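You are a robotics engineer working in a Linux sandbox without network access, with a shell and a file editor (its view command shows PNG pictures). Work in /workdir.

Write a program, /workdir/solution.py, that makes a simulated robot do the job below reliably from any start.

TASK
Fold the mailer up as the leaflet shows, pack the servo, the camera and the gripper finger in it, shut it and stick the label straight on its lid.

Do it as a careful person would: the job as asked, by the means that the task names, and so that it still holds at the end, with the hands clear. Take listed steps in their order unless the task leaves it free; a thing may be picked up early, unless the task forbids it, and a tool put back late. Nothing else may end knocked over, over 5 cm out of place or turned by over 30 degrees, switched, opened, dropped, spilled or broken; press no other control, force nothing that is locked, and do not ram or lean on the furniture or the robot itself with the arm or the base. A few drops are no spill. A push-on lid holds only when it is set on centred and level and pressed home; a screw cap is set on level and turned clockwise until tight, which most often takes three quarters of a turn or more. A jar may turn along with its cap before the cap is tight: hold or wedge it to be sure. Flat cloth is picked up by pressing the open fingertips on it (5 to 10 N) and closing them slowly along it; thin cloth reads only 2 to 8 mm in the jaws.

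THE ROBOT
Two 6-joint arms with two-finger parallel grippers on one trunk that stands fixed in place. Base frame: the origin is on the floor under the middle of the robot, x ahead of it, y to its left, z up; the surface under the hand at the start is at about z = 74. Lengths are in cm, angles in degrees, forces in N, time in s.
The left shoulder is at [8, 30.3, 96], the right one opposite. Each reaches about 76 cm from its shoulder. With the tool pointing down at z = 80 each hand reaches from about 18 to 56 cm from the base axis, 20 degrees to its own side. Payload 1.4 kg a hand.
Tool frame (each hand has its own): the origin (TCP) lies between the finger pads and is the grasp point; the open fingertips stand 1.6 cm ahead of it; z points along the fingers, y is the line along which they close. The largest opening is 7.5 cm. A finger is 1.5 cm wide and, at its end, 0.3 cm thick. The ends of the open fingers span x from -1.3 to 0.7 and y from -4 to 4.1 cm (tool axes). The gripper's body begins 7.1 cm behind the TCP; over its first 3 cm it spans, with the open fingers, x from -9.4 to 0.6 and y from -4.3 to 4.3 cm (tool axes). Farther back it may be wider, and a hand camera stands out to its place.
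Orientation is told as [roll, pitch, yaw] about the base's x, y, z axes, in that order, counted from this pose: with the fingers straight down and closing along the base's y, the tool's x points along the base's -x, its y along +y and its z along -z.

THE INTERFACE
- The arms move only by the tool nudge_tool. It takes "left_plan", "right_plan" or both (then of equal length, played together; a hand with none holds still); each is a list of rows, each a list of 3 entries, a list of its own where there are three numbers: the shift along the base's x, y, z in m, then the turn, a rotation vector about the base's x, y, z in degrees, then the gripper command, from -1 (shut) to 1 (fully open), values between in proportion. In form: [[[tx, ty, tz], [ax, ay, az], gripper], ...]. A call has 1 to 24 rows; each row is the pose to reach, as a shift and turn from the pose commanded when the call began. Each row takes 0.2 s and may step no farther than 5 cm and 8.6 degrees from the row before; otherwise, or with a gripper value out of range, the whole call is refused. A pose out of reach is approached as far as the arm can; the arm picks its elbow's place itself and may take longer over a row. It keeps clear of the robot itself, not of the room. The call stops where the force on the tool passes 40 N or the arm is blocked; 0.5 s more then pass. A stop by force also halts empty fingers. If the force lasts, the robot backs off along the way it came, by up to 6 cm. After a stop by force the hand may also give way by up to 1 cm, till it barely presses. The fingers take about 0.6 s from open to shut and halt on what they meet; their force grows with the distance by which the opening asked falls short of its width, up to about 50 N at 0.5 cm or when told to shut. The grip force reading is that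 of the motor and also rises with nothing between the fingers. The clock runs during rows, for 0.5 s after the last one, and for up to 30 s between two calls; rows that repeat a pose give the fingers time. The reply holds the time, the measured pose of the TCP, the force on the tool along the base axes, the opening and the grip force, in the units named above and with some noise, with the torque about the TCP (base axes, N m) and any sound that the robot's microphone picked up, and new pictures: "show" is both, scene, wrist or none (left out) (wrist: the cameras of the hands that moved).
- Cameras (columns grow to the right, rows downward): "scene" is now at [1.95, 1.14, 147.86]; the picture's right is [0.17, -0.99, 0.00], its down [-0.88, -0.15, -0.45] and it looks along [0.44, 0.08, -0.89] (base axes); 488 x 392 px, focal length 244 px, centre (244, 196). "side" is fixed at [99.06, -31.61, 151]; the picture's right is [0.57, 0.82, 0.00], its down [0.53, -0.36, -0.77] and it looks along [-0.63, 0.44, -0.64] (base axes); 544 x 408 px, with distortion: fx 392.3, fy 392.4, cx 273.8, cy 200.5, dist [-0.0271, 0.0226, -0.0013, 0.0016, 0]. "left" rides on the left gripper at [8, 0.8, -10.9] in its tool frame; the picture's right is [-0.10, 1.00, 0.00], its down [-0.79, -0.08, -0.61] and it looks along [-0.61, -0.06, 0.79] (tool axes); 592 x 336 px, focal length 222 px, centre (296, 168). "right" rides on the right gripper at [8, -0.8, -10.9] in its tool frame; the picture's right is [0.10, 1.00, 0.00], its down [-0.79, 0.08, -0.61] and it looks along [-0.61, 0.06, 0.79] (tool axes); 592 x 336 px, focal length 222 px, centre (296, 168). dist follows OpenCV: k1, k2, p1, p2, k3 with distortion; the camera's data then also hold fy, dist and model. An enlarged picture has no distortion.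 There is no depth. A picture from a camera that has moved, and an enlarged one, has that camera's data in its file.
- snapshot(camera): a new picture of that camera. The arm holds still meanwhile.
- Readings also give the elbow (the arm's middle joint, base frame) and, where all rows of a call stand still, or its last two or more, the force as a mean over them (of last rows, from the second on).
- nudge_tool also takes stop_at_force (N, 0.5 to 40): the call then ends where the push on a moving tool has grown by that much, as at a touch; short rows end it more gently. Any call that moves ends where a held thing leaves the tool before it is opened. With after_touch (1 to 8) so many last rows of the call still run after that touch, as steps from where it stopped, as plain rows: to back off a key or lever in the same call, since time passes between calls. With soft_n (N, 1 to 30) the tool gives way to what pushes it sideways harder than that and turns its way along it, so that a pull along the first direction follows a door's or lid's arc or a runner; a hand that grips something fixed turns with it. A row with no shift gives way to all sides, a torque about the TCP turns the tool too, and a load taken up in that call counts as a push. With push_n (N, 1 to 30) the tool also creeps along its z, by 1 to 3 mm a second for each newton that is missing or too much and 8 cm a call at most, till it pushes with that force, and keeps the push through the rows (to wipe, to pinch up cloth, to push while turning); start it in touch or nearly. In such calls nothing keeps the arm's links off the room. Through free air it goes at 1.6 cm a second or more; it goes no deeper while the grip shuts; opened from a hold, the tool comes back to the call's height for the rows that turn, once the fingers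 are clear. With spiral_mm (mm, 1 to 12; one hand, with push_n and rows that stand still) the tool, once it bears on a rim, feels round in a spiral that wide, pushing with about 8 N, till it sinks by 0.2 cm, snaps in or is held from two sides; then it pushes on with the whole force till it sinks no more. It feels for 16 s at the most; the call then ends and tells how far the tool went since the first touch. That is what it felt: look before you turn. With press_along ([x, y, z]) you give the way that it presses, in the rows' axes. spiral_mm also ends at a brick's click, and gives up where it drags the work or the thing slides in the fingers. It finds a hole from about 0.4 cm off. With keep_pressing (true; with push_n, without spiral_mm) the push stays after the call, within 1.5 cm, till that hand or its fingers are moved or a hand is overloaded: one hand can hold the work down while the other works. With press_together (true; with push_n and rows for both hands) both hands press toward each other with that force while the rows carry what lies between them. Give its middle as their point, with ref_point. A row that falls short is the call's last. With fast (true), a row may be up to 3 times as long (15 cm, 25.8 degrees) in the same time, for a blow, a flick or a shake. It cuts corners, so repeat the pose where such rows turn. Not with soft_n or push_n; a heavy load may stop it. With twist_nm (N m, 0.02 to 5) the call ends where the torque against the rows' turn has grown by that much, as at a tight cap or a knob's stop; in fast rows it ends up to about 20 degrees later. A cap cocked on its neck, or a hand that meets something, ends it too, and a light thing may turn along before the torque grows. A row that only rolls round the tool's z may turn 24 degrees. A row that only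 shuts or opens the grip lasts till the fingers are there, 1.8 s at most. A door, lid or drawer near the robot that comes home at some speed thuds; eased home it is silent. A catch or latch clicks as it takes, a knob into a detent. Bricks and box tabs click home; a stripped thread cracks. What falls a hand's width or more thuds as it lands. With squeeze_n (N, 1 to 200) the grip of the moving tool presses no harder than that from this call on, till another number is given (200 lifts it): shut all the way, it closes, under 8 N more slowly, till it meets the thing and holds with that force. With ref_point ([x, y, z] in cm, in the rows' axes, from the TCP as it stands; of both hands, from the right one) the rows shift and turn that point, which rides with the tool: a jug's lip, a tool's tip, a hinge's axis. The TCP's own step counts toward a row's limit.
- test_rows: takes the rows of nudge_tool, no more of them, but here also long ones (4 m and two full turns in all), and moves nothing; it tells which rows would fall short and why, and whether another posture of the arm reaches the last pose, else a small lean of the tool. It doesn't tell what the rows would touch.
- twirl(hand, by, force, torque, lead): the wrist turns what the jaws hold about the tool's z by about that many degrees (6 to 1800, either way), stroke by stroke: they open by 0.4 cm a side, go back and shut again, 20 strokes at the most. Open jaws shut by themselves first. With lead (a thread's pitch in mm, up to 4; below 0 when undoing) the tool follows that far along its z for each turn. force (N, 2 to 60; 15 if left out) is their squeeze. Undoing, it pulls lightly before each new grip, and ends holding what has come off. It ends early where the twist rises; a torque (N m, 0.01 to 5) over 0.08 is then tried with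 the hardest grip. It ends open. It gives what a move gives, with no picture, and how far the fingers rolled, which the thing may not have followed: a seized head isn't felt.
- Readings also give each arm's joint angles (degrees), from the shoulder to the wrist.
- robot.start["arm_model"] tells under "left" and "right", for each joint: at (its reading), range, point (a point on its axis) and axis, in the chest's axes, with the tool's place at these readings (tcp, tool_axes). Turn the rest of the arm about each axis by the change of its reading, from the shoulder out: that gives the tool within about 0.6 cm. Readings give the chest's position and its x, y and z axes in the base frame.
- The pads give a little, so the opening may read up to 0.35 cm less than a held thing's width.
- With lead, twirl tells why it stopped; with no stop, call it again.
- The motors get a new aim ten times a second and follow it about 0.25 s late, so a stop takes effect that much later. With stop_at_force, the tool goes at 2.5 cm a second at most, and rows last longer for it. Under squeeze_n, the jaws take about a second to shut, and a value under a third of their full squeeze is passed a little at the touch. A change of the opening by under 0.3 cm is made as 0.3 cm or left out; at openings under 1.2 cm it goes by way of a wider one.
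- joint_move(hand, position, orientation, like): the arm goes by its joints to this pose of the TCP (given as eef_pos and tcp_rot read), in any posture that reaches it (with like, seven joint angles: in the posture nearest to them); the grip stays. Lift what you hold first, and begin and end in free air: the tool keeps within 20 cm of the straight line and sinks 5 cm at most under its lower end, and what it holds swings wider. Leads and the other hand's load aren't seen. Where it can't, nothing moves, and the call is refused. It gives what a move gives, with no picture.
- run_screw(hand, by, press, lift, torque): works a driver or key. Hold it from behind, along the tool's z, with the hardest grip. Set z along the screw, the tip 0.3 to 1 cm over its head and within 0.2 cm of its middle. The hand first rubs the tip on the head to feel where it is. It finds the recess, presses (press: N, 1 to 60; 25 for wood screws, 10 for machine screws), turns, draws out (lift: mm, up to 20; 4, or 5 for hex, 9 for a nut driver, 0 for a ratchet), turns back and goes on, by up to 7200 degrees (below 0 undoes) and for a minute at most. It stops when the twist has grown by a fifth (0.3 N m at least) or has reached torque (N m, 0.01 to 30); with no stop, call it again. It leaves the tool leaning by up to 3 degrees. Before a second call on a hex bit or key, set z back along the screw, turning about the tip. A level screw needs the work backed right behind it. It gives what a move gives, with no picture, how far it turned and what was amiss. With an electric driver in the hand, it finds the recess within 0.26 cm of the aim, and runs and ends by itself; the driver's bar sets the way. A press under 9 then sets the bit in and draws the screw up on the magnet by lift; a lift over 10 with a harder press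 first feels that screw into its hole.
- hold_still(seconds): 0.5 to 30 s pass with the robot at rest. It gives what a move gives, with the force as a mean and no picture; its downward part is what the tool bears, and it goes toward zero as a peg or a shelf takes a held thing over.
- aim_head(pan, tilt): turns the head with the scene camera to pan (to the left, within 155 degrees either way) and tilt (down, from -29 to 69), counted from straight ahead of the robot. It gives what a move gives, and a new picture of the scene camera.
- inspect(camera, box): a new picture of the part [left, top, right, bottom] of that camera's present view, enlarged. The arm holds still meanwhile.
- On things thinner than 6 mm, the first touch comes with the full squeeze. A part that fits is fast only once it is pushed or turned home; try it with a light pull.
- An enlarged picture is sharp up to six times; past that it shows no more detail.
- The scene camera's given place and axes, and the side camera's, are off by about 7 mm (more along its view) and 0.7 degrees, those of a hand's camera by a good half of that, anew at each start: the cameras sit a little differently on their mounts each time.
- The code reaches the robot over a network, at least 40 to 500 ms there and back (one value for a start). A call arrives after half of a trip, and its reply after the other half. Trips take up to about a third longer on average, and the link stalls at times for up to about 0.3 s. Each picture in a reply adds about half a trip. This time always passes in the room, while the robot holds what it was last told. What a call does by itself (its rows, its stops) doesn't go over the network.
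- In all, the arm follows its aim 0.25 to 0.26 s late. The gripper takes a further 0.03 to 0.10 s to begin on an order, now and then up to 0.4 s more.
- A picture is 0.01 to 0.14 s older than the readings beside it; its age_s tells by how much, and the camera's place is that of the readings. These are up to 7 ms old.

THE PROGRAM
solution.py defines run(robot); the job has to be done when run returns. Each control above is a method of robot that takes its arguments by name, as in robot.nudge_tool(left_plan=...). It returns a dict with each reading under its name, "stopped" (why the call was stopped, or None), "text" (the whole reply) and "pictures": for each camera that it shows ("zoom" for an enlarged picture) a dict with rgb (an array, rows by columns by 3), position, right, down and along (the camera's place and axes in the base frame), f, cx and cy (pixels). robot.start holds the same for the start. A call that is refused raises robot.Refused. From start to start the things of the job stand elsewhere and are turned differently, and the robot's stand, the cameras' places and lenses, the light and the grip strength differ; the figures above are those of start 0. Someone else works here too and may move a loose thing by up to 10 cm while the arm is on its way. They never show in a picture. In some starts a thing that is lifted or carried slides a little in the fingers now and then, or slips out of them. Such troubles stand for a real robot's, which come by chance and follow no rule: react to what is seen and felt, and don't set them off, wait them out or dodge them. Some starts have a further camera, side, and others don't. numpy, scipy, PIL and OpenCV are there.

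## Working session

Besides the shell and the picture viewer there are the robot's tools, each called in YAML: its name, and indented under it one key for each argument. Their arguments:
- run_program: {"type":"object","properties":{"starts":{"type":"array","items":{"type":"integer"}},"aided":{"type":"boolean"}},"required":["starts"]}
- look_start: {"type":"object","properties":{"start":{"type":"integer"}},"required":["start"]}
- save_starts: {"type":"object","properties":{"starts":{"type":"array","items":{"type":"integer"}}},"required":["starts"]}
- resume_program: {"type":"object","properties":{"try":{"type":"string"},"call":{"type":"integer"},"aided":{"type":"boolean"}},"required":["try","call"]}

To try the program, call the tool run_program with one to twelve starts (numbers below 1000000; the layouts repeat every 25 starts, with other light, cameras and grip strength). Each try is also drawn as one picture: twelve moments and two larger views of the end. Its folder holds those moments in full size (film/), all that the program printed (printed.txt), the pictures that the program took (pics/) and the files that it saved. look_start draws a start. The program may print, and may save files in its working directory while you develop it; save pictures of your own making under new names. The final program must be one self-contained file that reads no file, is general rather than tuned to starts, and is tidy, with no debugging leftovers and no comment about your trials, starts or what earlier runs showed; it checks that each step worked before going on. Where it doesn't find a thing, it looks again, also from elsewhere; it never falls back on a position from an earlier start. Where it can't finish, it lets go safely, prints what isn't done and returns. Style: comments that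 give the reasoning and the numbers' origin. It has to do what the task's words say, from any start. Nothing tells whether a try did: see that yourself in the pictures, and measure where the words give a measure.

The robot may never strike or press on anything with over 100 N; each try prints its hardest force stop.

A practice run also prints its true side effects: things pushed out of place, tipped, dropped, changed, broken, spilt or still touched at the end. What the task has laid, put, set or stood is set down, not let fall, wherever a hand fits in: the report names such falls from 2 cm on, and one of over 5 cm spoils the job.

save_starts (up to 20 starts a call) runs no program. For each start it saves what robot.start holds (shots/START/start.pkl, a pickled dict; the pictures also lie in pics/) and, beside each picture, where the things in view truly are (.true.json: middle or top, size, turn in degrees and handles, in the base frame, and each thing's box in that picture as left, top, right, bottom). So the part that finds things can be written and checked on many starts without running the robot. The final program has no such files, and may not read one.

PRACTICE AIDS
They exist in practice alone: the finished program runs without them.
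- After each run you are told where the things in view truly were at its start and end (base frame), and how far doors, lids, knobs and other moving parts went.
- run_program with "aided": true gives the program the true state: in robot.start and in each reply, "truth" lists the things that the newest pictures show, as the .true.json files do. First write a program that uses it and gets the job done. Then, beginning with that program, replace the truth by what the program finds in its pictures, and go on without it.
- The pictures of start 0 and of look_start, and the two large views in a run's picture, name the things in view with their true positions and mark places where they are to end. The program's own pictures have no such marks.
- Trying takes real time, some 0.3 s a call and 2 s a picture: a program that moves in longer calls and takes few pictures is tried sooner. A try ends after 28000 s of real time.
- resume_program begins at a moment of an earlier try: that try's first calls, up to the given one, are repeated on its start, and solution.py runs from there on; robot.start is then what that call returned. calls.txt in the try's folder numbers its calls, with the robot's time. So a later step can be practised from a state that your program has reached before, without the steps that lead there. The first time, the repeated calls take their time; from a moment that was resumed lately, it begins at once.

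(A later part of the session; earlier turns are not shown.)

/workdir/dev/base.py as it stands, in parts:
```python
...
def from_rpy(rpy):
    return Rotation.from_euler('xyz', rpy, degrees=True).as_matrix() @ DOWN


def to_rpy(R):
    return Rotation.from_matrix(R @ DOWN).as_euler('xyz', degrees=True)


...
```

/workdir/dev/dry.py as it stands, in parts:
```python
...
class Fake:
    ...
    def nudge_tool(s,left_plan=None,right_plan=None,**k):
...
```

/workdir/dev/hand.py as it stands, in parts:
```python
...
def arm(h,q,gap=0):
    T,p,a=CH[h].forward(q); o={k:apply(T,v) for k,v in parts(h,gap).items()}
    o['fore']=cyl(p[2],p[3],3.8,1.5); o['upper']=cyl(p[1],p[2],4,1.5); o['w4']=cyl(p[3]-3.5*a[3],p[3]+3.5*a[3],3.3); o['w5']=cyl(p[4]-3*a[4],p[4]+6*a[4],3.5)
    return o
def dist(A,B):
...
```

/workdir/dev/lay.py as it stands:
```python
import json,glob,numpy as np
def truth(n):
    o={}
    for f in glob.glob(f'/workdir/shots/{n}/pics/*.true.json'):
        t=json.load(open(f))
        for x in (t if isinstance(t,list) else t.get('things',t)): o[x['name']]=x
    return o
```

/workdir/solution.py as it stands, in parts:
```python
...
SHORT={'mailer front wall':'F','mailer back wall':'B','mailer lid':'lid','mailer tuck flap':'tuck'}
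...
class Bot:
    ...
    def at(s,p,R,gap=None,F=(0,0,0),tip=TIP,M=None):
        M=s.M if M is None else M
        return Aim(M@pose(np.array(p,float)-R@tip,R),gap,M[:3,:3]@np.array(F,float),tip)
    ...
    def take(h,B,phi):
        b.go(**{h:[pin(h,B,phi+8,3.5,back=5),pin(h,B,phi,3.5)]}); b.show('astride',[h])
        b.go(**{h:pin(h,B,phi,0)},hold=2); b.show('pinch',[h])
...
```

View /workdir/dev/t.png

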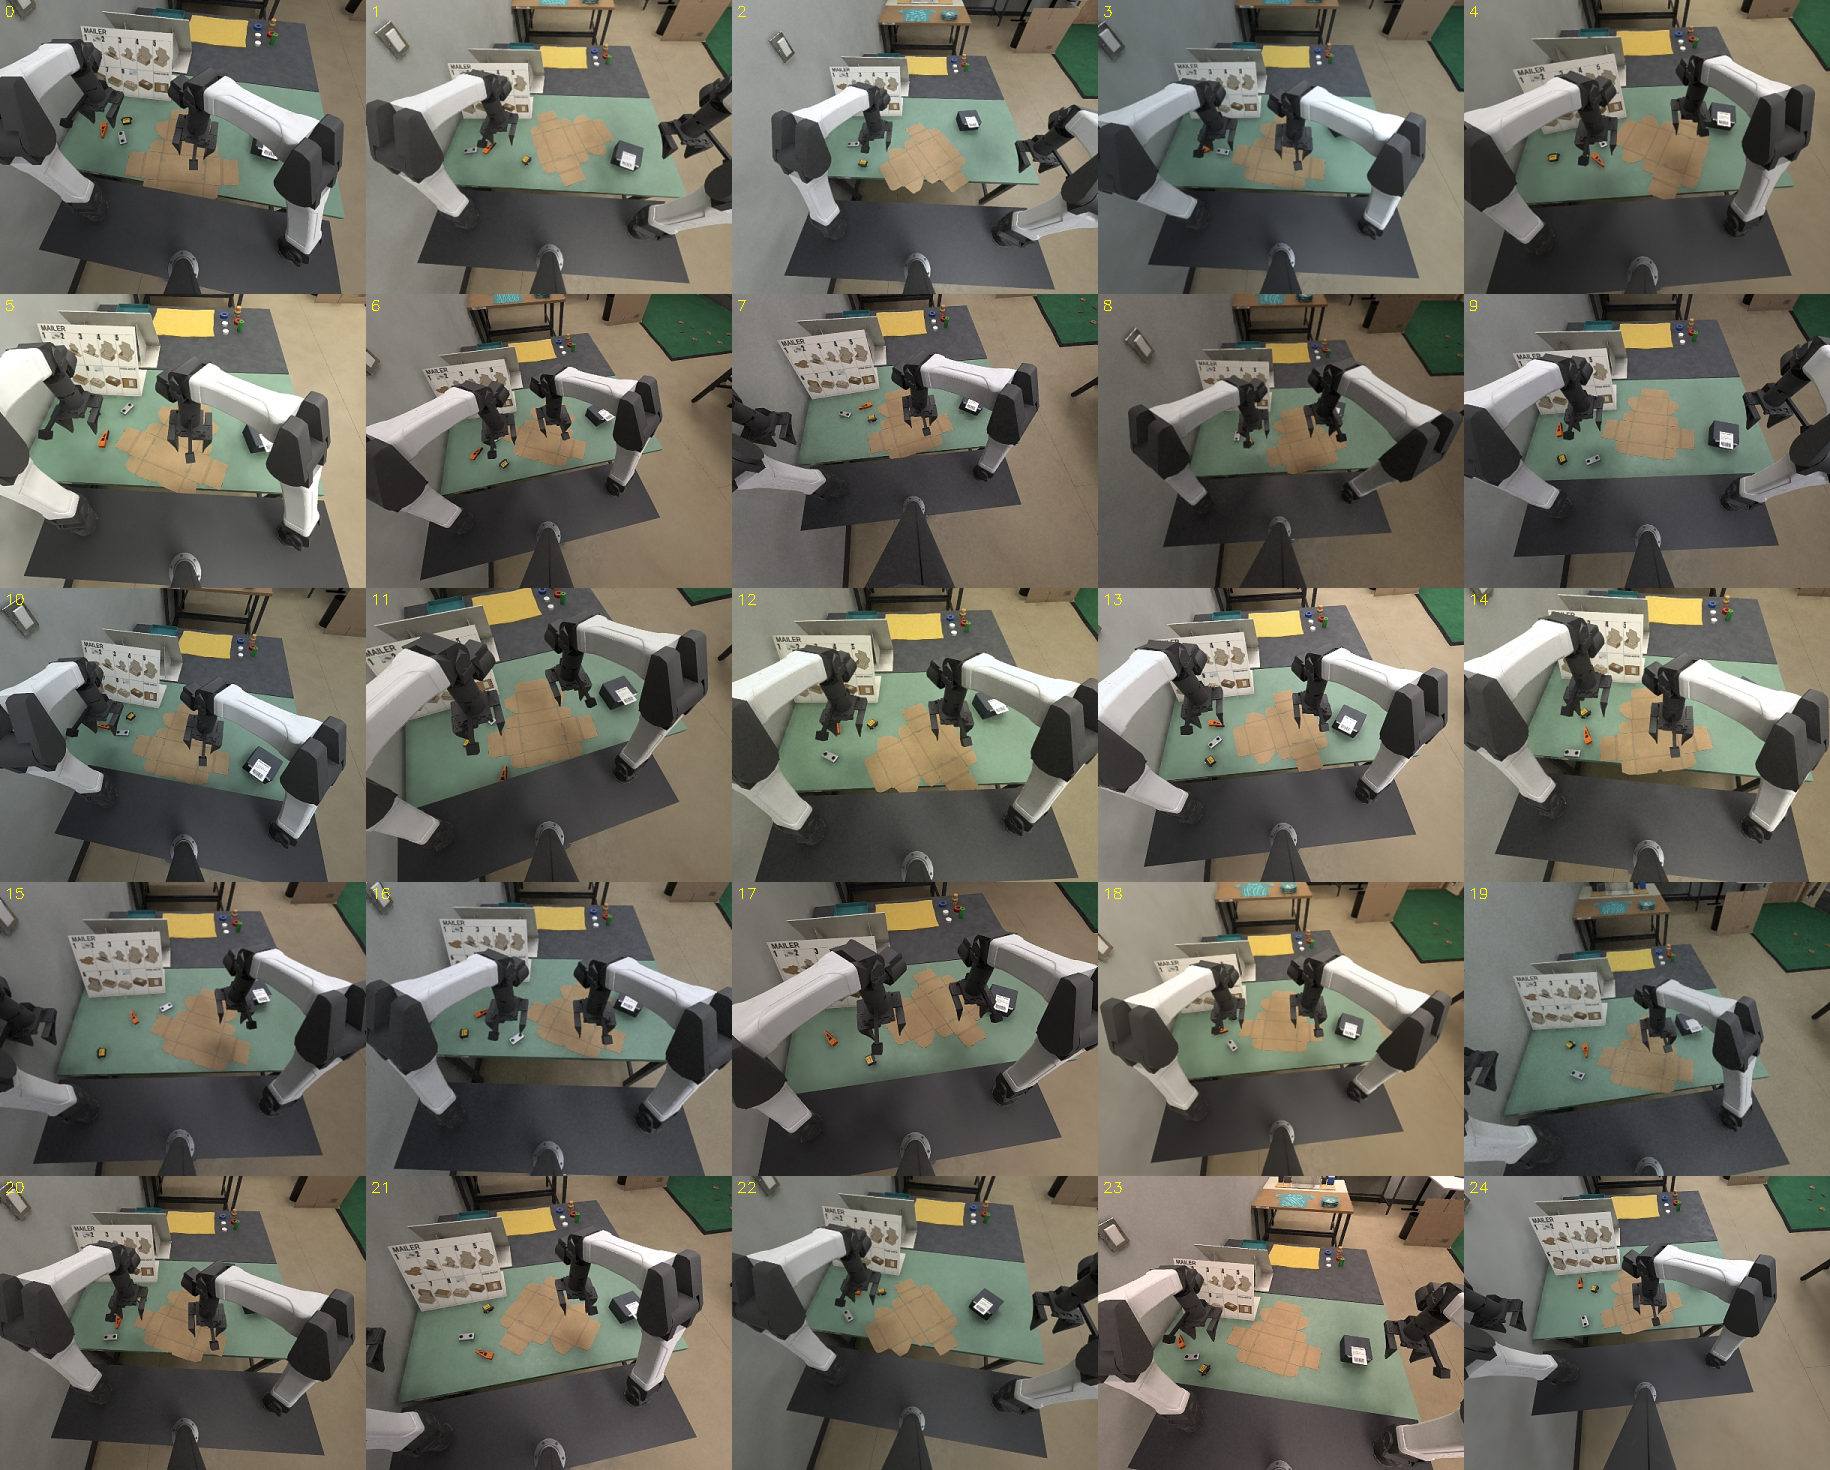

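```bash
mkdir -p /workdir/src; cd /workdir/src
cat > p0.py <<'E'
"""Folds a mailer, packs three spares in it, shuts it and labels its lid.

Lengths are in cm, angles in degrees and forces in N. Most poses are given in the mailer's
frame: u to its right, v to its back (toward the lid), z up from the table.
"""
import cv2
import numpy as np
from scipy.ndimage import map_coordinates
from scipy.optimize import least_squares
from scipy.spatial.transform import Rotation

HANDS = ('left', 'right')
SIDE = {'left': -1, 'right': 1}
OTHER = {'left': 'right', 'right': 'left'}
U, V, Z = np.eye(3)
TABLE = 74.0


class Failed(Exception):
    """A step did not work."""


class Dropped(Failed):
    """What a hand carried has left its fingers."""


# ---------------------------------------------------------------- geometry

def vec(*values):
    return np.array(values, float)


def norm(v):
    return float(np.linalg.norm(v))


def unit(v):
    return np.asarray(v, float) / norm(v)


def sin(angle):
    return np.sin(np.radians(angle))


def cos(angle):
    return np.cos(np.radians(angle))


def heading(v):
    return float(np.degrees(np.arctan2(v[1], v[0])))


def wrap(angle, period=360):
    return (angle + period / 2) % period - period / 2


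def from_rotvec(v):
    return cv2.Rodrigues(np.radians(np.asarray(v, float)))[0]


def rotvec(R):
    return np.degrees(Rotation.from_matrix(R).as_rotvec())


def turn(axis, angle):
    return from_rotvec(unit(axis) * angle)


def pose(p, R=np.eye(3)):
    T = np.eye(4)
    T[:3, :3], T[:3, 3] = R, p
    return T


def flat(x, y, yaw, z=TABLE):
    return pose([x, y, z], turn(Z, yaw))


def place(T):
    """x, y and yaw of a frame that lies flat."""
    return vec(T[0, 3], T[1, 3], heading(T[:, 0]))


def inv(T):
    return pose(-T[:3, :3].T @ T[:3, 3], T[:3, :3].T)


def apply(T, p):
    return np.asarray(p, float) @ T[:3, :3].T + T[:3, 3]


def about(point, axis, angle):
    R = turn(axis, angle)
    return pose(point - R @ point, R)


def apart(A, B):
    """The distance and the angle between two poses."""
    return norm(A[:3, 3] - B[:3, 3]), norm(rotvec(A[:3, :3] @ B[:3, :3].T))


def between(A, B, share):
    return pose(A[:3, 3] + share * (B[:3, 3] - A[:3, 3]),
                from_rotvec(share * rotvec(B[:3, :3] @ A[:3, :3].T)) @ A[:3, :3])


def tool(z, x):
    """The tool's axes, given the way that the fingers point and the camera's side."""
    z = unit(z)
    x = unit(x - z * (x @ z))
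    return np.c_[x, np.cross(z, x), z]


def lean(hand, out=0, near=0, roll=0):
    """Fingers down, the wrist leaning outward by `out` and toward the robot by `near`.

    At roll 0 the hand's camera is on the robot's side and the jaws close along u;
    at roll 90 the camera is on the outer side and they close along v.
    """
    s = SIDE[hand]
    return turn(U, near) @ turn(V, s * out) @ turn(Z, s * roll) @ tool(-Z, -V)

E
cat > p1.py <<'E'

# ---------------------------------------------------------------- arms

TIP = vec(0, 0, 1.6)    # between the fingertips, in the tool's frame
TCP = vec(0, 0, 0)
# The joints are springs with friction: their stiffness (N m/rad) and how far they trail
# a command (degrees), from how the readings follow the commands.
STIFFNESS = vec(80, 80, 80, 10, 10, 10)
TRAIL = vec(0.21, 0.65, 0.42, 0.3, 0.38, 0.36)
JOINTS = [0, 1, 3, 4, 5, 6]    # the third reading belongs to no joint


class Chain:
    """One arm's kinematics, from robot.start['arm_model']."""

    def __init__(self, model, chest):
        self.at = np.array(model['at'])[JOINTS]
        self.range = np.array(model['range'])[JOINTS]
        self.point = np.array(model['point'])[JOINTS] + chest
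        self.axis = np.array([unit(model['axis'][i]) for i in JOINTS])
        u, _, vt = np.linalg.svd(np.array(model['tool_axes']).T)
        self.tool = pose(np.array(model['tcp']) + chest, u @ vt)

    def links(self, q):
        """The tool's pose, and a point on each joint's axis with its direction."""
        T = np.eye(4)
        points, axes = np.empty((6, 3)), np.empty((6, 3))
        for i in range(6):
            points[i], axes[i] = apply(T, self.point[i]), T[:3, :3] @ self.axis[i]
            R = from_rotvec(self.axis[i] * (q[i] - self.at[i]))
            T = T @ pose(self.point[i] - R @ self.point[i], R)
        return T @ self.tool, points, axes

    def forward(self, q):
        return self.links(q)[0]

    def solve(self, T, q, rounds=40):
        """Damped least squares from q on; also tells whether T is reached (to 1 mm)."""
        q = np.array(q, float)
        for _ in range(rounds):
            now, points, axes = self.links(q)
            swing = cv2.Rodrigues(T[:3, :3] @ now[:3, :3].T)[0].ravel()
            error = np.r_[T[:3, 3] - now[:3, 3], 15 * swing]
            if norm(error) < 0.005:
                break
            J = np.c_[np.cross(axes, now[:3, 3] - points), 15 * axes].T
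            step = np.degrees(np.linalg.solve(J.T @ J + 0.5 * np.eye(6), J.T @ error))
            q = np.clip(q + step * min(1, 25 / np.abs(step).max()), *self.range.T)
        return q, norm(error) < 0.1


class Aim:
    """Where a tool is truly to be, its opening, and the push that it is to give at `tip`."""

    def __init__(self, T, gap, push=(0, 0, 0), tip=TIP):
        self.T, self.gap, self.push, self.tip = T, gap, np.array(push, float), tip

    def but(self, shift=(0, 0, 0), back=0, gap=None, push=None):
        """The same aim, shifted in the base frame or drawn back along the fingers."""
        return Aim(pose(shift - back * self.T[:3, 2]) @ self.T, self.gap if gap is None else gap,
                   self.push if push is None else push, self.tip)


def aim(frame, point, R, gap, push=(0, 0, 0), tip=TIP):
    """The aim that puts the tool's point `tip` at `point`, all given in `frame`."""
    return Aim(frame @ pose(np.array(point, float) - R @ tip, R), gap, frame[:3, :3] @ push, tip)


class Arms:
    """Turns true poses and pushes into rows for nudge_tool."""

    def __init__(self, robot):
        self.robot, self.reply = robot, robot.start
        chest = np.array(robot.start['chest position'])
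        self.chain = {h: Chain(robot.start['arm_model'][h], chest) for h in HANDS}
        self.offset = {h: np.zeros(6) for h in HANDS}    # true joint angles less the readings
        self.trail = {h: np.zeros(6) for h in HANDS}     # -1 to 1: the way each joint last went
        self.bias = {h: np.zeros(3) for h in HANDS}
        self.sent, self.aim, self.heard = {}, {}, ''
        for h in HANDS:
            self.restart(h, self.gap(h))

    def call(self, name, **arguments):
        reply = getattr(self.robot, name)(**arguments)
        if 'left_eef_pos' in reply:
            self.reply = reply
        self.heard += ''.join(t for t in reply['text'].split('\n') if t.startswith('heard'))
        return reply

    def gap(self, hand):
        return self.reply[hand + '_finger_gap']

    def force(self, hand):
        return np.array(self.reply[hand + '_ft_force'])

    def angles(self, hand):
        return np.array(self.reply[hand + '_joint angles'])[JOINTS]

    def read(self, hand):
        R = Rotation.from_euler('xyz', self.reply[hand + '_tcp_rot'], degrees=True).as_matrix()
        return pose(self.reply[hand + '_eef_pos'], R @ np.diag([-1, 1, -1]))

    def correction(self, hand, q, offset=None):
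        """Takes a pose that rides on the hand from where it is read to where it truly is."""
        offset = self.offset[hand] if offset is None else offset
        return self.chain[hand].forward(q + offset) @ inv(self.chain[hand].forward(q))

    def true(self, hand):
        return self.correction(hand, self.angles(hand)) @ self.read(hand)

    def miss(self, hand):
        """By how much the working point of the tool is off its aim."""
        wanted = self.aim[hand]
        return apply(self.true(hand), wanted.tip) - apply(wanted.T, wanted.tip)

    def restart(self, hand, gap):
        """After a stop the next rows count from where the hand stands."""
        self.sent[hand], self.aim[hand] = self.read(hand), Aim(self.true(hand), gap)

    def command(self, hand, wanted, q0, trail):
        """The pose to ask for: ahead of the aim by what the push and the friction take."""
        chain = self.chain[hand]
        q, reached = chain.solve(wanted.T, q0)
        if not reached:
            raise Failed(f'a pose is out of the {hand} hand\'s reach')
        now, points, axes = chain.links(q)
        torque = np.cross(axes, apply(wanted.T, wanted.tip) - points) @ wanted.push / 100
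        trail = np.clip(trail + (q - q0) / 0.25, -1, 1)
        asked = q - self.offset[hand] + np.degrees(torque / STIFFNESS) + TRAIL * trail
        return pose(self.bias[hand]) @ chain.forward(asked) @ inv(now) @ wanted.T, q, trail

    def plan(self, paths, step, swing, ramp):
        """Rows (command, aim, trail) by hand; the hands pass their waypoints together."""
        last, trail = dict(self.aim), dict(self.trail)
        q = {h: self.chain[h].solve(last[h].T, self.angles(h))[0] for h in paths}
        rows = {h: [] for h in paths}
        for i in range(max(map(len, paths.values()))):
            goals = {h: path[min(i, len(path) - 1)] for h, path in paths.items()}
            count = 1
            for h, goal in goals.items():
                way = max(np.divide(apart(goal.T, last[h].T), (step, swing)))
                load = norm(goal.push - last[h].push) / ramp
                count = max(count, int(np.ceil(max(load, way + load * (0.3 if way > 1 else 1)) - 1e-6)))
            for h, goal in goals.items():
                for share in np.arange(1, count + 1) / count:
                    mid = Aim(between(last[h].T, goal.T, share), goal.gap,
                              last[h].push + share * (goal.push - last[h].push), goal.tip)
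                    asked, q[h], trail[h] = self.command(h, mid, q[h], trail[h])
                    rows[h].append((asked, mid, trail[h]))
                last[h] = goal
        return rows

    def shorten(self, rows):
        """Halves the rows that pass nudge_tool's limits of 5 cm and 8.6 degrees."""
        i = 0
        while i < len(next(iter(rows.values()))):
            before = {h: r[i - 1][0] if i else self.sent[h] for h, r in rows.items()}
            if any(max(np.divide(apart(r[i][0], before[h]), (4.8, 8.4))) > 1 for h, r in rows.items()):
                for h, r in rows.items():
                    r.insert(i, (between(before[h], r[i][0], 0.5),) + r[i][1:])
            else:
                i += 1

    def row(self, hand, asked, gap):
        sent = self.sent[hand]
        return [((asked[:3, 3] - sent[:3, 3]) / 100).tolist(),
                rotvec(asked[:3, :3] @ sent[:3, :3].T).tolist(), float(np.clip(gap / 3.75 - 1, -1, 1))]

    def go(self, step=3.0, swing=7.0, ramp=2.0, hold=0, trim=0, carrying=False, options=None, **paths):
        """Moves the hands through their aims.

        step, swing and ramp bound the shift, the turn and the change of push from row to row;
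        `hold` more rows stand still at the end; `trim` is the share of the present miss
        that is made up for on top of the last call's share.
        """
        paths = {h: p if isinstance(p, list) else [p] for h, p in paths.items()}
        for h in paths:
            self.bias[h] = np.clip(self.bias[h] - trim * self.miss(h), -1.5, 1.5) if trim else np.zeros(3)
        rows = self.plan(paths, step, swing, ramp)
        rows = {h: r + [r[-1]] * hold for h, r in rows.items()}
        for _ in range(40):
            self.shorten(rows)
            plans = {h + '_plan': [self.row(h, asked, mid.gap) for asked, mid, _ in r[:24]]
                     for h, r in rows.items()}
            reply = self.call('nudge_tool', **plans, **(options or {}))
            stop = reply['stopped'] or ('out of reach' if 'out of reach' in reply['text'] else '')
            if 'held thing left' in stop and not carrying:
                # Card that slides from between the fingers ends a call too: go on from that row.
                rows = {h: r[int(stop.split('row ')[1].split()[0]) - 1:] for h, r in rows.items()}
                count = len(next(iter(rows.values())))
                for h in HANDS:
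                    rows.setdefault(h, [(self.sent[h], self.aim[h], self.trail[h])] * count)
                    self.sent[h] = self.read(h)
                continue
            if stop:
                for h in rows if 'out of reach' in stop else HANDS:
                    self.restart(h, self.aim[h].gap)
                raise (Dropped if 'held thing left' in stop else Failed)(f'a move ended early: {stop}')
            for h, r in rows.items():
                self.sent[h], self.aim[h], self.trail[h] = r[:24][-1]
            rows = {h: r[24:] for h, r in rows.items()}
            if not any(rows.values()):
                return reply
        raise Failed('a move was stopped again and again')

    def by_joints(self, hand, goal, like=None):
        """Waypoints that turn all joints evenly, which passes the wrist's straight pose well."""
        chain = self.chain[hand]
        q0 = chain.solve(self.aim[hand].T, self.angles(hand))[0]
        q1, reached = chain.solve(goal.T, q0 if like is None else like, 100)
        if not reached:
            raise Failed(f'a pose is out of the {hand} hand\'s reach')
        count = int(np.abs(q1 - q0).max() / 6) + 1
        return [Aim(chain.forward(q0 + (q1 - q0) * i / count), goal.gap, tip=goal.tip)
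                for i in range(1, count)] + [goal]

E
cat > collect.py <<'E'
import pickle
W=flat(39,0,-90)
def run(robot):
    A=Arms(robot); out=[]
    def keep(tag,r):
        for k,p in r['pictures'].items(): out.append((tag,k,p,{h:(A.read(h),A.angles(h)) for h in HANDS},r.get('truth')))
    A.go(**{h:aim(W,[SIDE[h]*36,-14,27],lean(h,0,0,10),0) for h in HANDS},step=4.5,swing=8)
    keep('park',A.call('aim_head',pan=0,tilt=62))
    P=out[-1][2]
    def zoom(p,size,tag):
        d=np.array(p)-P['position']; z=d@P['along']; u=P['cx']+P['f']*(d@P['right'])/z; v=P['cy']+P['f']*(d@P['down'])/z; w=size/2*P['f']/z; hh=w*392/488
        keep(tag,A.call('inspect',camera='scene',box=[int(u-w),int(v-hh),int(u+w),int(v+hh)]))
    T={t['name']:t for t in out[-1][4]}
    zoom(apply(flat(*T['mailer']['centre'][:2],T['mailer']['yaw']),[0,5,0]),72,'blank')
    zoom([40,32,74],62,'items')
    if 'label' in T: zoom(T['label']['centre'],26,'label')
    for u,v,z,o,n,r in ((20,-8,16,0,0,30),(17,0,13,12,0,90),(15,6,19,-12,15,110),(14,-5,13,22,28,35),(18,0,24,-10,-5,60)):
        keep('cal',A.go(**{h:aim(W,[SIDE[h]*u,v,z],lean(h,o,n,r),0) for h in HANDS},step=4.5,swing=8,hold=1,options=dict(show='wrist')))
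    pickle.dump((out,{k:v for k,v in robot.start.items() if k!='pictures'}),open('data.pkl','wb'))
    if abs(wrap(T['mailer']['yaw']+90))>60:
        M=flat(*T['mailer']['centre'][:2],T['mailer']['yaw']); c=apply(M,[0,2,0]); log=open('log.txt','w',buffering=1)
        def both(a,z,f): return {h:aim(flat(c[0],c[1],-90+a),[SIDE[h]*11,0,z],lean(h,18,10,30),0,[0,0,-f]) for h in HANDS}
        for f in (2.5,5):
            A.go(**both(30,8,0)); A.go(**both(30,1.2,0)); A.go(**both(30,0.28,f),step=0.4)
            for a in (20,10,0,-10,-20,-30):
                r=A.go(**both(a,0.28,f),step=1); print(f,a,[t for t in r['truth'] if t['name']=='mailer'],[(A.miss(h).round(1),A.force(h)) for h in HANDS],file=log)
            A.go(**both(-30,0.28,0)); A.go(**both(-30,4,0))
E
cat p0.py p1.py collect.py > ../solution.py
```

```text
(no output)
```

run_program:
  starts: [13,2,8,5]
  aided: true

```text
start 13: the program crashed; ended at 12 s after 8 calls; force stops 0; side effects: none; picture: runs/063_start13/film.png
truly, at the start (base frame, cm): mailer middle [42.4, -11.1, 74.1], turned 11.0 degrees; servo middle [27.7, 30.7, 74.9], turned 35.0 degrees; mailer inside top [42.4, -10.7, 74.3], turned 11.0 degrees; camera middle [37.2, 29.1, 74.9], turned -50.0 degrees; gripper finger middle [47.8, 28.8, 74.9], turned -98.0 degrees; label middle [36.9, -34.7, 81.5], turned -128.0 degrees; mailer left outer wall middle [29.4, -13.6, 74.1], turned to -0.0 degrees (shut 90.0, open 0.0); mailer left wall top middle [25.8, -14.3, 74.1], turned to -0.0 degrees (shut 90.0, open 0.0); mailer left inner wall middle [22.1, -15.0, 74.1], turned to -0.0 degrees (shut 90.0, open 0.0); mailer left front ear middle [32.2, -22.7, 74.1], turned to -0.0 degrees (shut 90.0, open 0.0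); mailer left back ear middle [28.6, -4.2, 74.1], turned to 0.0 degrees (shut 90.0, open 0.0); mailer tuck flap middle [37.1, 16.3, 74.1], turned to -0.0 degrees (shut 90.0, open 0.0); mailer front wall middle [44.2, -20.5, 74.1], turned to 0.0 degrees (shut 90.0, open 0.0); mailer back wall middle [40.6, -1.7, 74.1], turned to -0.0 degrees (shut 90.0, open 0.0); mailer left lid wing middle [27.8, 5.4, 74.1], turned to 0.0 degrees (shut 90.0, open 0.0); mailer lid middle [38.8, 7.5, 74.1], turned to -0.0 degrees (shut 90.0, open 0.0)
truly, at the end (base frame, cm): mailer middle [42.4, -11.1, 74.1], turned 11.0 degrees; servo middle [27.7, 30.7, 74.9], turned 35.0 degrees; mailer inside top [42.4, -10.7, 74.3], turned 11.0 degrees; camera middle [37.2, 29.1, 74.9], turned -50.0 degrees; gripper finger middle [47.8, 28.8, 74.9], turned -98.0 degrees; label middle [36.9, -34.7, 81.5], turned -128.0 degrees; mailer front wall middle [44.2, -20.5, 74.1], turned to 0.0 degrees (shut 90.0, open 0.0); mailer tuck flap middle [37.1, 16.3, 74.1], turned to -0.0 degrees (shut 90.0, open 0.0); mailer lid middle [38.8, 7.5, 74.1], turned to -0.0 degrees (shut 90.0, open 0.0); mailer right lid wing middle [49.9, 9.7, 74.1], turned to 0.0 degrees (shut 90.0, open 0.0); mailer left front ear middle [32.2, -22.7, 74.1], turned to -0.0 degrees (shut 90.0, open 0.0); mailer right front ear middle [56.2, -18.0, 74.1], turned to -0.0 degrees (shut 90.0, open 0.0); mailer left outer wall middle [29.4, -13.6, 74.1], turned to -0.0 degrees (shut 90.0, open 0.0); mailer back wall middle [40.6, -1.7, 74.1], turned to -0.0 degrees (shut 90.0, open 0.0); mailer right outer wall middle [55.4, -8.6, 74.1], turned to 0.0 degrees (shut 90.0, open 0.0); mailer left wall top middle [25.8, -14.3, 74.1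], turned to -0.0 degrees (shut 90.0, open 0.0)
truly, parts that move: mailer left outer wall turns from 90 (shut) to 0 (open) degrees: -0 at the start, -0 to -0 on the way, -0 at the end; mailer left wall top turns from 90 (shut) to 0 (open) degrees: -0 at the start, -0 to -0 on the way, -0 at the end; mailer left inner wall turns from 90 (shut) to 0 (open) degrees: -0 at the start, -0 to -0 on the way, -0 at the end; mailer left front ear turns from 90 (shut) to 0 (open) degrees: -0 at the start, -0 to -0 on the way, -0 at the end; mailer left back ear turns from 90 (shut) to 0 (open) degrees: 0 at the start, 0 to 0 on the way, 0 at the end; mailer tuck flap turns from 90 (shut) to 0 (open) degrees: -0 at the start, -0 to -0 on the way, -0 at the end; mailer front wall turns from 90 (shut) to 0 (open) degrees: 0 at the start, 0 to 0 on the way, 0 at the end; mailer back wall turns from 90 (shut) to 0 (open) degrees: -0 at the start, -0 to -0 on the way, -0 at the end
Traceback (most recent call last):
  File "solution.py", line 356, in run
    keep('cal',A.go(**{h:aim(W,[SIDE[h]*u,v,z],lean(h,o,n,r),0) for h in HANDS},step=4.5,swing=8,hold=1,options=dict(show='wrist')))
               ~~~~^^^^^^^^^^^^^^^^^^^^^^^^^^^^^^^^^^^^^^^^^^^^^^^^^^^^^^^^^^^^^^^^^^^^^^^^^^^^^^^^^^^^^^^^^^^^^^^^^^^^^^^^^^^^^^^^
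  File "solution.py", line 320, in go
    raise (Dropped if 'held thing left' in stop else Failed)(f'a move ended early: {stop}')
<run_path>.Failed: a move ended early: stopped in row 6 (left hand): the arm was blocked (arm near the other arm); the commanded pose is now the measured one

start 2: the program crashed; ended at 11 s after 8 calls; force stops 0; side effects: none; picture: runs/063_start2/film.png
truly, at the start (base frame, cm): mailer middle [47.7, -8.1, 74.1], turned 33.0 degrees; servo middle [38.4, 31.2, 74.9], turned 81.0 degrees; mailer inside top [47.4, -7.7, 74.3], turned 33.0 degrees; camera middle [51.1, 39.9, 74.9], turned 95.0 degrees; gripper finger middle [62.5, 33.0, 74.9], turned 26.0 degrees; label middle [65.7, -31.1, 81.5], turned -82.0 degrees; mailer tuck flap middle [32.4, 15.3, 74.1], turned to -0.0 degrees (shut 90.0, open 0.0); mailer lid middle [37.3, 7.8, 74.1], turned to -0.0 degrees (shut 90.0, open 0.0); mailer right lid wing middle [46.7, 14.0, 74.1], turned to 0.0 degrees (shut 90.0, open 0.0); mailer left lid wing middle [27.9, 1.7, 74.1], turned to 0.0 degrees (shut 90.0, open 0.0); mailer back wall middle [42.4, -0.1, 74.1], turned to -0.0 degrees (shut 90.0, open 0.0); mailer right back ear middle [52.8, 6.5, 74.1], turned to 0.0 degrees (shut 90.0, open 0.0); mailer left inner wall middle [30.4, -19.4, 74.1], turned to -0.0 degrees (shut 90.0, open 0.0); mailer left front ear middle [42.5, -22.7, 74.1], turned to -0.0 degrees (shut 90.0, open 0.0); mailer left back ear middle [32.3, -6.9, 74.1], turned to 0.0 degrees (shut 90.0, open 0.0); mailer left wall top middle [33.4, -17.4, 74.1], turned to -0.0 degrees (shut 90.0, open 0.0)
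truly, at the end (base frame, cm): mailer middle [47.7, -8.1, 74.1], turned 33.0 degrees; servo middle [38.4, 31.2, 74.9], turned 81.0 degrees; mailer inside top [47.4, -7.7, 74.3], turned 33.0 degrees; camera middle [51.1, 39.9, 74.9], turned 95.0 degrees; gripper finger middle [62.5, 33.0, 74.9], turned 26.0 degrees; label middle [65.7, -31.1, 81.5], turned -82.0 degrees; mailer right lid wing middle [46.7, 14.0, 74.1], turned to 0.0 degrees (shut 90.0, open 0.0); mailer left outer wall middle [36.6, -15.3, 74.1], turned to -0.0 degrees (shut 90.0, open 0.0); mailer left front ear middle [42.5, -22.7, 74.1], turned to -0.0 degrees (shut 90.0, open 0.0); mailer left wall top middle [33.4, -17.4, 74.1], turned to -0.0 degrees (shut 90.0, open 0.0); mailer front wall middle [52.9, -16.1, 74.1], turned to 0.0 degrees (shut 90.0, open 0.0); mailer lid middle [37.3, 7.8, 74.1], turned to -0.0 degrees (shut 90.0, open 0.0); mailer tuck flap middle [32.4, 15.3, 74.1], turned to -0.0 degrees (shut 90.0, open 0.0); mailer left inner wall middle [30.4, -19.4, 74.1], turned to -0.0 degrees (shut 90.0, open 0.0); mailer left back ear middle [32.3, -6.9, 74.1], turned to 0.0 degrees (shut 90.0, open 0.0); mailer right back ear middle [52.8, 6.5, 74.1], turned to 0.0 degrees (shut 90.0, open 0.0)
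truly, parts that move: mailer tuck flap turns from 90 (shut) to 0 (open) degrees: -0 at the start, -0 to -0 on the way, -0 at the end; mailer lid turns from 90 (shut) to 0 (open) degrees: -0 at the start, -0 to -0 on the way, -0 at the end; mailer right lid wing turns from 90 (shut) to 0 (open) degrees: 0 at the start, 0 to 0 on the way, 0 at the end; mailer left lid wing turns from 90 (shut) to 0 (open) degrees: 0 at the start, 0 to 0 on the way, 0 at the end; mailer back wall turns from 90 (shut) to 0 (open) degrees: -0 at the start, -0 to -0 on the way, -0 at the end; mailer right back ear turns from 90 (shut) to 0 (open) degrees: 0 at the start, 0 to 0 on the way, 0 at the end; mailer left inner wall turns from 90 (shut) to 0 (open) degrees: -0 at the start, -0 to -0 on the way, -0 at the end; mailer left front ear turns from 90 (shut) to 0 (open) degrees: -0 at the start, -0 to -0 on the way, -0 at the end
Traceback (most recent call last):
  File "solution.py", line 356, in run
    keep('cal',A.go(**{h:aim(W,[SIDE[h]*u,v,z],lean(h,o,n,r),0) for h in HANDS},step=4.5,swing=8,hold=1,options=dict(show='wrist')))
               ~~~~^^^^^^^^^^^^^^^^^^^^^^^^^^^^^^^^^^^^^^^^^^^^^^^^^^^^^^^^^^^^^^^^^^^^^^^^^^^^^^^^^^^^^^^^^^^^^^^^^^^^^^^^^^^^^^^^
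  File "solution.py", line 320, in go
    raise (Dropped if 'held thing left' in stop else Failed)(f'a move ended early: {stop}')
<run_path>.Failed: a move ended early: stopped in row 6 (left hand): the arm was blocked (arm near the other arm); the commanded pose is now the measured one

start 8: the program crashed; ended at 14 s after 8 calls; force stops 0; side effects: none; picture: runs/063_start8/film.png
truly, at the start (base frame, cm): mailer middle [34.5, -18.1, 74.1], turned -77.0 degrees; servo middle [39.2, 15.8, 74.9], turned 118.0 degrees; mailer inside top [34.9, -18.0, 74.3], turned -77.0 degrees; camera middle [44.5, 23.9, 74.9], turned -2.0 degrees; gripper finger middle [52.7, 11.8, 74.9], turned 35.0 degrees; label middle [54.9, -36.8, 81.5], turned -113.0 degrees; mailer left inner wall middle [30.0, 2.1, 74.1], turned to 0.0 degrees (shut 90.0, open 0.0); mailer left wall top middle [30.8, -1.5, 74.1], turned to 0.0 degrees (shut 90.0, open 0.0); mailer left outer wall middle [31.6, -5.1, 74.1], turned to 0.0 degrees (shut 90.0, open 0.0); mailer left back ear middle [41.0, -4.0, 74.1], turned to 0.0 degrees (shut 90.0, open 0.0); mailer front wall middle [25.2, -20.2, 74.1], turned to 0.0 degrees (shut 90.0, open 0.0); mailer left front ear middle [22.6, -8.2, 74.1], turned to -0.0 degrees (shut 90.0, open 0.0); mailer right front ear middle [28.0, -32.1, 74.1], turned to -0.0 degrees (shut 90.0, open 0.0); mailer left lid wing middle [50.6, -2.9, 74.1], turned to 0.0 degrees (shut 90.0, open 0.0); mailer right outer wall middle [37.4, -31.0, 74.1], turned to 0.0 degrees (shut 90.0, open 0.0); mailer back wall middle [43.9, -16.0, 74.1], turned to -0.0 degrees (shut 90.0, open 0.0)
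truly, at the end (base frame, cm): mailer middle [34.5, -18.1, 74.1], turned -77.0 degrees; servo middle [39.2, 15.8, 74.9], turned 118.0 degrees; mailer inside top [34.9, -18.0, 74.3], turned -77.0 degrees; camera middle [44.5, 23.9, 74.9], turned -2.0 degrees; gripper finger middle [52.7, 11.8, 74.9], turned 35.0 degrees; label middle [54.9, -36.8, 81.5], turned -113.0 degrees; mailer back wall middle [43.9, -16.0, 74.1], turned to -0.0 degrees (shut 90.0, open 0.0); mailer lid middle [53.0, -13.9, 74.1], turned to -0.0 degrees (shut 90.0, open 0.0); mailer left back ear middle [41.0, -4.0, 74.1], turned to 0.0 degrees (shut 90.0, open 0.0); mailer right back ear middle [46.4, -28.0, 74.1], turned to 0.0 degrees (shut 90.0, open 0.0); mailer left lid wing middle [50.6, -2.9, 74.1], turned to 0.0 degrees (shut 90.0, open 0.0); mailer left outer wall middle [31.6, -5.1, 74.1], turned to 0.0 degrees (shut 90.0, open 0.0); mailer right lid wing middle [55.5, -24.9, 74.1], turned to 0.0 degrees (shut 90.0, open 0.0); mailer right outer wall middle [37.4, -31.0, 74.1], turned to 0.0 degrees (shut 90.0, open 0.0); mailer left inner wall middle [30.0, 2.1, 74.1], turned to 0.0 degrees (shut 90.0, open 0.0); mailer left wall top middle [30.8, -1.5, 74.1], turned to 0.0 degrees (shut 90.0, open 0.0)
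truly, parts that move: mailer left inner wall turns from 90 (shut) to 0 (open) degrees: 0 at the start, 0 to 0 on the way, 0 at the end; mailer left wall top turns from 90 (shut) to 0 (open) degrees: 0 at the start, 0 to 0 on the way, 0 at the end; mailer left outer wall turns from 90 (shut) to 0 (open) degrees: 0 at the start, 0 to 0 on the way, 0 at the end; mailer left back ear turns from 90 (shut) to 0 (open) degrees: 0 at the start, 0 to 0 on the way, 0 at the end; mailer front wall turns from 90 (shut) to 0 (open) degrees: 0 at the start, 0 to 0 on the way, 0 at the end; mailer left front ear turns from 90 (shut) to 0 (open) degrees: -0 at the start, -0 to -0 on the way, -0 at the end; mailer right front ear turns from 90 (shut) to 0 (open) degrees: -0 at the start, -0 to -0 on the way, -0 at the end; mailer left lid wing turns from 90 (shut) to 0 (open) degrees: 0 at the start, 0 to 0 on the way, 0 at the end
Traceback (most recent call last):
  File "solution.py", line 356, in run
    keep('cal',A.go(**{h:aim(W,[SIDE[h]*u,v,z],lean(h,o,n,r),0) for h in HANDS},step=4.5,swing=8,hold=1,options=dict(show='wrist')))
               ~~~~^^^^^^^^^^^^^^^^^^^^^^^^^^^^^^^^^^^^^^^^^^^^^^^^^^^^^^^^^^^^^^^^^^^^^^^^^^^^^^^^^^^^^^^^^^^^^^^^^^^^^^^^^^^^^^^^
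  File "solution.py", line 320, in go
    raise (Dropped if 'held thing left' in stop else Failed)(f'a move ended early: {stop}')
<run_path>.Failed: a move ended early: stopped in row 6 (left hand): the arm was blocked (arm near the other arm); the commanded pose is now the measured one

start 5: the program crashed; ended at 13 s after 8 calls; force stops 0; side effects: none; picture: runs/063_start5/film.png
truly, at the start (base frame, cm): mailer middle [34.2, 8.1, 74.1], turned -110.0 degrees; servo middle [54.1, 45.6, 74.9], turned 45.0 degrees; mailer inside top [34.6, 8.0, 74.3], turned -110.0 degrees; camera middle [57.5, 30.6, 74.9], turned -30.0 degrees; gripper finger middle [40.7, 37.7, 74.9], turned 2.0 degrees; label middle [39.1, -31.7, 81.5], turned -76.0 degrees; mailer right outer wall middle [29.7, -4.3, 74.1], turned to 0.0 degrees (shut 90.0, open 0.0); mailer right front ear middle [21.2, -0.2, 74.1], turned to -0.0 degrees (shut 90.0, open 0.0); mailer right wall top middle [28.4, -7.8, 74.1], turned to 0.0 degrees (shut 90.0, open 0.0); mailer right inner wall middle [27.1, -11.3, 74.1], turned to 0.0 degrees (shut 90.0, open 0.0); mailer front wall middle [25.3, 11.4, 74.1], turned to 0.0 degrees (shut 90.0, open 0.0); mailer left inner wall middle [41.3, 27.5, 74.1], turned to 0.0 degrees (shut 90.0, open 0.0); mailer right back ear middle [38.9, -6.6, 74.1], turned to 0.0 degrees (shut 90.0, open 0.0); mailer left front ear middle [29.6, 22.9, 74.1], turned to -0.0 degrees (shut 90.0, open 0.0); mailer left wall top middle [40.0, 24.1, 74.1], turned to 0.0 degrees (shut 90.0, open 0.0); mailer left outer wall middle [38.8, 20.6, 74.1], turned to 0.0 degrees (shut 90.0, open 0.0)
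truly, at the end (base frame, cm): mailer middle [34.2, 8.1, 74.1], turned -110.0 degrees; servo middle [54.1, 45.6, 74.9], turned 45.0 degrees; mailer inside top [34.6, 8.0, 74.3], turned -110.0 degrees; camera middle [57.5, 30.6, 74.9], turned -30.0 degrees; gripper finger middle [40.7, 37.7, 74.9], turned 2.0 degrees; label middle [39.1, -31.7, 81.5], turned -76.0 degrees; mailer left back ear middle [47.3, 16.4, 74.1], turned to 0.0 degrees (shut 90.0, open 0.0); mailer left outer wall middle [38.8, 20.6, 74.1], turned to 0.0 degrees (shut 90.0, open 0.0); mailer right lid wing middle [48.2, -9.0, 74.1], turned to 0.0 degrees (shut 90.0, open 0.0); label feeder middle [43.3, -30.7, 77.7], turned -76.0 degrees; mailer left wall top middle [40.0, 24.1, 74.1], turned to 0.0 degrees (shut 90.0, open 0.0); mailer right back ear middle [38.9, -6.6, 74.1], turned to 0.0 degrees (shut 90.0, open 0.0); mailer back wall middle [43.2, 4.8, 74.1], turned to -0.0 degrees (shut 90.0, open 0.0); mailer left inner wall middle [41.3, 27.5, 74.1], turned to 0.0 degrees (shut 90.0, open 0.0); mailer left lid wing middle [55.9, 12.2, 74.1], turned to 0.0 degrees (shut 90.0, open 0.0); mailer left front ear middle [29.6, 22.9, 74.1], turned to -0.0 degrees (shut 90.0, open 0.0)
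truly, parts that move: mailer right outer wall turns from 90 (shut) to 0 (open) degrees: 0 at the start, 0 to 0 on the way, 0 at the end; mailer right front ear turns from 90 (shut) to 0 (open) degrees: -0 at the start, -0 to -0 on the way, -0 at the end; mailer right wall top turns from 90 (shut) to 0 (open) degrees: 0 at the start, 0 to 0 on the way, 0 at the end; mailer right inner wall turns from 90 (shut) to 0 (open) degrees: 0 at the start, 0 to 0 on the way, 0 at the end; mailer front wall turns from 90 (shut) to 0 (open) degrees: 0 at the start, 0 to 0 on the way, 0 at the end; mailer left inner wall turns from 90 (shut) to 0 (open) degrees: 0 at the start, 0 to 0 on the way, 0 at the end; mailer right back ear turns from 90 (shut) to 0 (open) degrees: 0 at the start, 0 to 0 on the way, 0 at the end; mailer left front ear turns from 90 (shut) to 0 (open) degrees: -0 at the start, -0 to -0 on the way, -0 at the end
Traceback (most recent call last):
  File "solution.py", line 356, in run
    keep('cal',A.go(**{h:aim(W,[SIDE[h]*u,v,z],lean(h,o,n,r),0) for h in HANDS},step=4.5,swing=8,hold=1,options=dict(show='wrist')))
               ~~~~^^^^^^^^^^^^^^^^^^^^^^^^^^^^^^^^^^^^^^^^^^^^^^^^^^^^^^^^^^^^^^^^^^^^^^^^^^^^^^^^^^^^^^^^^^^^^^^^^^^^^^^^^^^^^^^^
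  File "solution.py", line 320, in go
    raise (Dropped if 'held thing left' in stop else Failed)(f'a move ended early: {stop}')
<run_path>.Failed: a move ended early: stopped in row 6 (left hand): the arm was blocked (arm near the other arm); the commanded pose is now the measured one
```

```bash
cd /workdir; ls -d runs/* | tail -4; for d in $(ls -d runs/* | tail -4); do [ -f $d/log.txt ] && sed "s/'size.*'yaw/yaw/;s/'tilt.*}//;s/array//g" $d/log.txt | cut -c1-220; done
```

```text
runs/063_start13
runs/063_start2
runs/063_start5
runs/063_start8
```

```bash
cd /workdir/src; cat > fake.py <<'E'
# kinematic stand-in for the robot: checks reach, hand-hand and hand-body clearance
import sys,pickle,os,runpy,json,glob,numpy as np
sys.path.insert(0,'/workdir/dev')
from base import *
import hand
from lay import truth
np.set_printoptions(legacy='1.25',suppress=True,precision=1,linewidth=200)
class Fake:
    class Refused(Exception): pass
    def __init__(s,n):
        s.start=pickle.load(open(f'/workdir/shots/{n}/start.pkl','rb')); s.start['truth']=list(truth(n).values()); s.r=dict(s.start); s.r['text']=''; s.n=0; s.fake=n
        s.ch={h:Chain(s.start['arm_model'][h],np.array(s.start['chest position'])) for h in HANDS}
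        s.T={h:pose(s.r[h+'_eef_pos'],from_rpy(s.r[h+'_tcp_rot'])) for h in HANDS}
        s.q={h:np.array(s.r[h+'_joint angles'])[[0,1,3,4,5,6]] for h in HANDS}; s.watch=None; s.check=True
    def nudge_tool(s,left_plan=None,right_plan=None,**k):
        s.r=dict(s.r); s.n+=1; T0=dict(s.T); N=len(left_plan or right_plan); worst={}
        for i in range(N):
            for h,pl in (('left',left_plan),('right',right_plan)):
                if pl is None: continue
                d,a,g=pl[i]; T=pose(T0[h][:3,3]+100*np.array(d),from_rotvec(a)@T0[h][:3,:3]); q,e=s.ch[h].solve(T,s.q[h])
                if e>0.1: print('ROW SHORT',s.n,h,i,T[:3,3].round(1),q.round(0),e)
                s.T[h],s.q[h]=T,q
                s.r[h+'_eef_pos']=T[:3,3].tolist(); s.r[h+'_tcp_rot']=to_rpy(T[:3,:3]).tolist(); s.r[h+'_joint angles']=np.insert(q,2,0).tolist(); s.r[h+'_finger_gap']=3.75*(g+1)
            if s.check and (N-1-i)%3==0:
                A={h:hand.arm(h,s.q[h],s.r[h+'_finger_gap']) for h in HANDS}; found=[]
                if np.linalg.norm(s.T['left'][:3,3]-s.T['right'][:3,3])<45:
                    d=hand.dist(A['left'],A['right'])
                    if d[0]<3: found.append((f'hands {d[1]}-{d[2]}',d[0]))
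                for h,pl in (('left',left_plan),('right',right_plan)):
                    if pl is None: continue
                    for kp,p in A[h].items():
                        db=np.hypot(np.maximum(p[:,0]-15,0),np.maximum(p[:,2]-89.5,0)).min()
                        if db<1 and kp not in('upper','fore'): found.append((f'{h[0]} {kp}-beam',db))
                    m=np.minimum(s.q[h]-s.ch[h].range[:,0],s.ch[h].range[:,1]-s.q[h])
                    if m.min()<5: found.append((f'{h[0]} J{m.argmin()+1}',m.min()))
                    if s.watch: found+=s.watch(h,A[h],s.T[h],s.r[h+'_finger_gap'])
                for kk,d in found: worst[kk]=min(worst.get(kk,99),d)
        if worst: print('  ',s.n,' '.join(f'[{k} {d:.1f}]' for k,d in worst.items()))
        s.r['t']+=0.5+0.2*N
        return s.r
    def __getattr__(s,n):
        if n.startswith('__'): raise AttributeError(n)
        def f(**k):
            s.n+=1; r=dict(s.r); r['pictures']=dict(s.start['pictures'],zoom=s.start['pictures']['scene']); return r
        return f
if __name__=='__main__':
    os.makedirs('/tmp/dry',exist_ok=True); os.chdir('/tmp/dry')
    R=Fake(int(sys.argv[1])); runpy.run_path('/workdir/solution.py')['run'](R); print('dry ok',R.r['t'])
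E
sed -i 's/((20,-8,16,0,0,30),(17,0,13,12,0,90),(15,6,19,-12,15,110),(14,-5,13,22,28,35),(18,0,24,-10,-5,60))/((20,-6,16,0,0,25),(18,0,13,14,0,90),(23,6,19,-8,15,105),(15,-3,14,25,28,35),(23,0,24,-8,-5,60))/; s/\[SIDE\[h\]\*11,0,z\],lean(h,18,10,30)/[SIDE[h]*12,0,z],lean(h,18,10,20)/' collect.py; cat p0.py p1.py collect.py > ../solution.py; for n in 13 2; do python3 fake.py $n 2>&1 | tail -8; done
```

```text
  File "/workdir/solution.py", line 301, in go
    rows = self.plan(paths, step, swing, ramp)
  File "/workdir/solution.py", line 270, in plan
    asked, q[h], trail[h] = self.command(h, mid, q[h], trail[h])
                            ~~~~~~~~~~~~^^^^^^^^^^^^^^^^^^^^^^^^
  File "/workdir/solution.py", line 247, in command
    raise Failed(f'a pose is out of the {hand} hand\'s reach')
<run_path>.Failed: a pose is out of the left hand's reach
  File "/workdir/solution.py", line 301, in go
    rows = self.plan(paths, step, swing, ramp)
  File "/workdir/solution.py", line 270, in plan
    asked, q[h], trail[h] = self.command(h, mid, q[h], trail[h])
                            ~~~~~~~~~~~~^^^^^^^^^^^^^^^^^^^^^^^^
  File "/workdir/solution.py", line 247, in command
    raise Failed(f'a pose is out of the {hand} hand\'s reach')
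<run_path>.Failed: a pose is out of the left hand's reach
```

```bash
cd /workdir/src; cat > q.py <<'E'
exec(open('p0.py').read()+open('p1.py').read())
import pickle,sys
sys.path.insert(0,'/workdir/dev')
np.set_printoptions(legacy='1.25',suppress=True,precision=1,linewidth=200)
ST=pickle.load(open('/workdir/shots/9/start.pkl','rb')); CH={h:Chain(ST['arm_model'][h],np.array(ST['chest position'])) for h in HANDS}
def ik(h,a):
    q=CH[h].at.copy(); T0=CH[h].forward(q)
    for t in np.linspace(.1,1,10): q,ok=CH[h].solve(between(T0,a.T,t),q)
    return q,ok
E
python3 - <<'E'
exec(open('q.py').read())
W=flat(39,0,-90); h='left'
for u,v,z,o,n,r in ((36,-14,27,0,0,10),(20,-6,16,0,0,25),(18,0,13,14,0,90),(23,6,19,-8,15,105),(15,-3,14,25,28,35),(23,0,24,-8,-5,60),(23,0,19,-8,0,60),(23,-3,22,-5,5,60)):
    print(ik(h,aim(W,[SIDE[h]*u,v,z],lean(h,o,n,r),0)))
E
```

```text
(array([-12.7,  -6.4, 100.1,  86.3,  90. , -22.7]), True)
(array([ 20.9,  14.6, 102.8,  62.7,  90. ,  -4. ]), True)
(array([ 19.8,  18.7, 103.3,  53.2,  76.8, -69.7]), True)
(array([ 22.4,  17.2,  96.5,  55.4, 103.1, -82.8]), True)
(array([ 21. ,  -4.8, 134.4,  16. ,  76. , -15.9]), True)
(array([ 19.9,  29.6,  65.7,  88. ,  95.8, -40. ]), False)
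(array([ 20.7,  24.2,  84.4,  74.2,  97.5, -39.1]), True)
(array([ 22. ,  11.9,  93. ,  72.4,  96.5, -37.9]), True)
```

```bash
cd /workdir/src; sed -i 's/(23,0,24,-8,-5,60))/(23,0,20,-8,0,60))/; s/\[SIDE\[h\]\*36,-14,27\],lean(h,0,0,10)/[SIDE[h]*36,-14,26],lean(h,0,6,10)/' collect.py; cat p0.py p1.py collect.py > ../solution.py; for n in 13 2 0 15; do python3 fake.py $n 2>&1 | tail -5; done
```

```text
dry ok 39.20000000000002
    asked, q[h], trail[h] = self.command(h, mid, q[h], trail[h])
                            ~~~~~~~~~~~~^^^^^^^^^^^^^^^^^^^^^^^^
  File "/workdir/solution.py", line 247, in command
    raise Failed(f'a pose is out of the {hand} hand\'s reach')
<run_path>.Failed: a pose is out of the left hand's reach
dry ok 13.2
dry ok 12.4
```

```bash
cd /workdir/src; sed -i 's/lean(h,18,10,20)/lean(h,18,25,10)/' collect.py; cat p0.py p1.py collect.py > ../solution.py; for n in 13 2; do python3 fake.py $n 2>&1 | tail -5; done
```

```text
dry ok 39.40000000000002
dry ok 39.20000000000002
```

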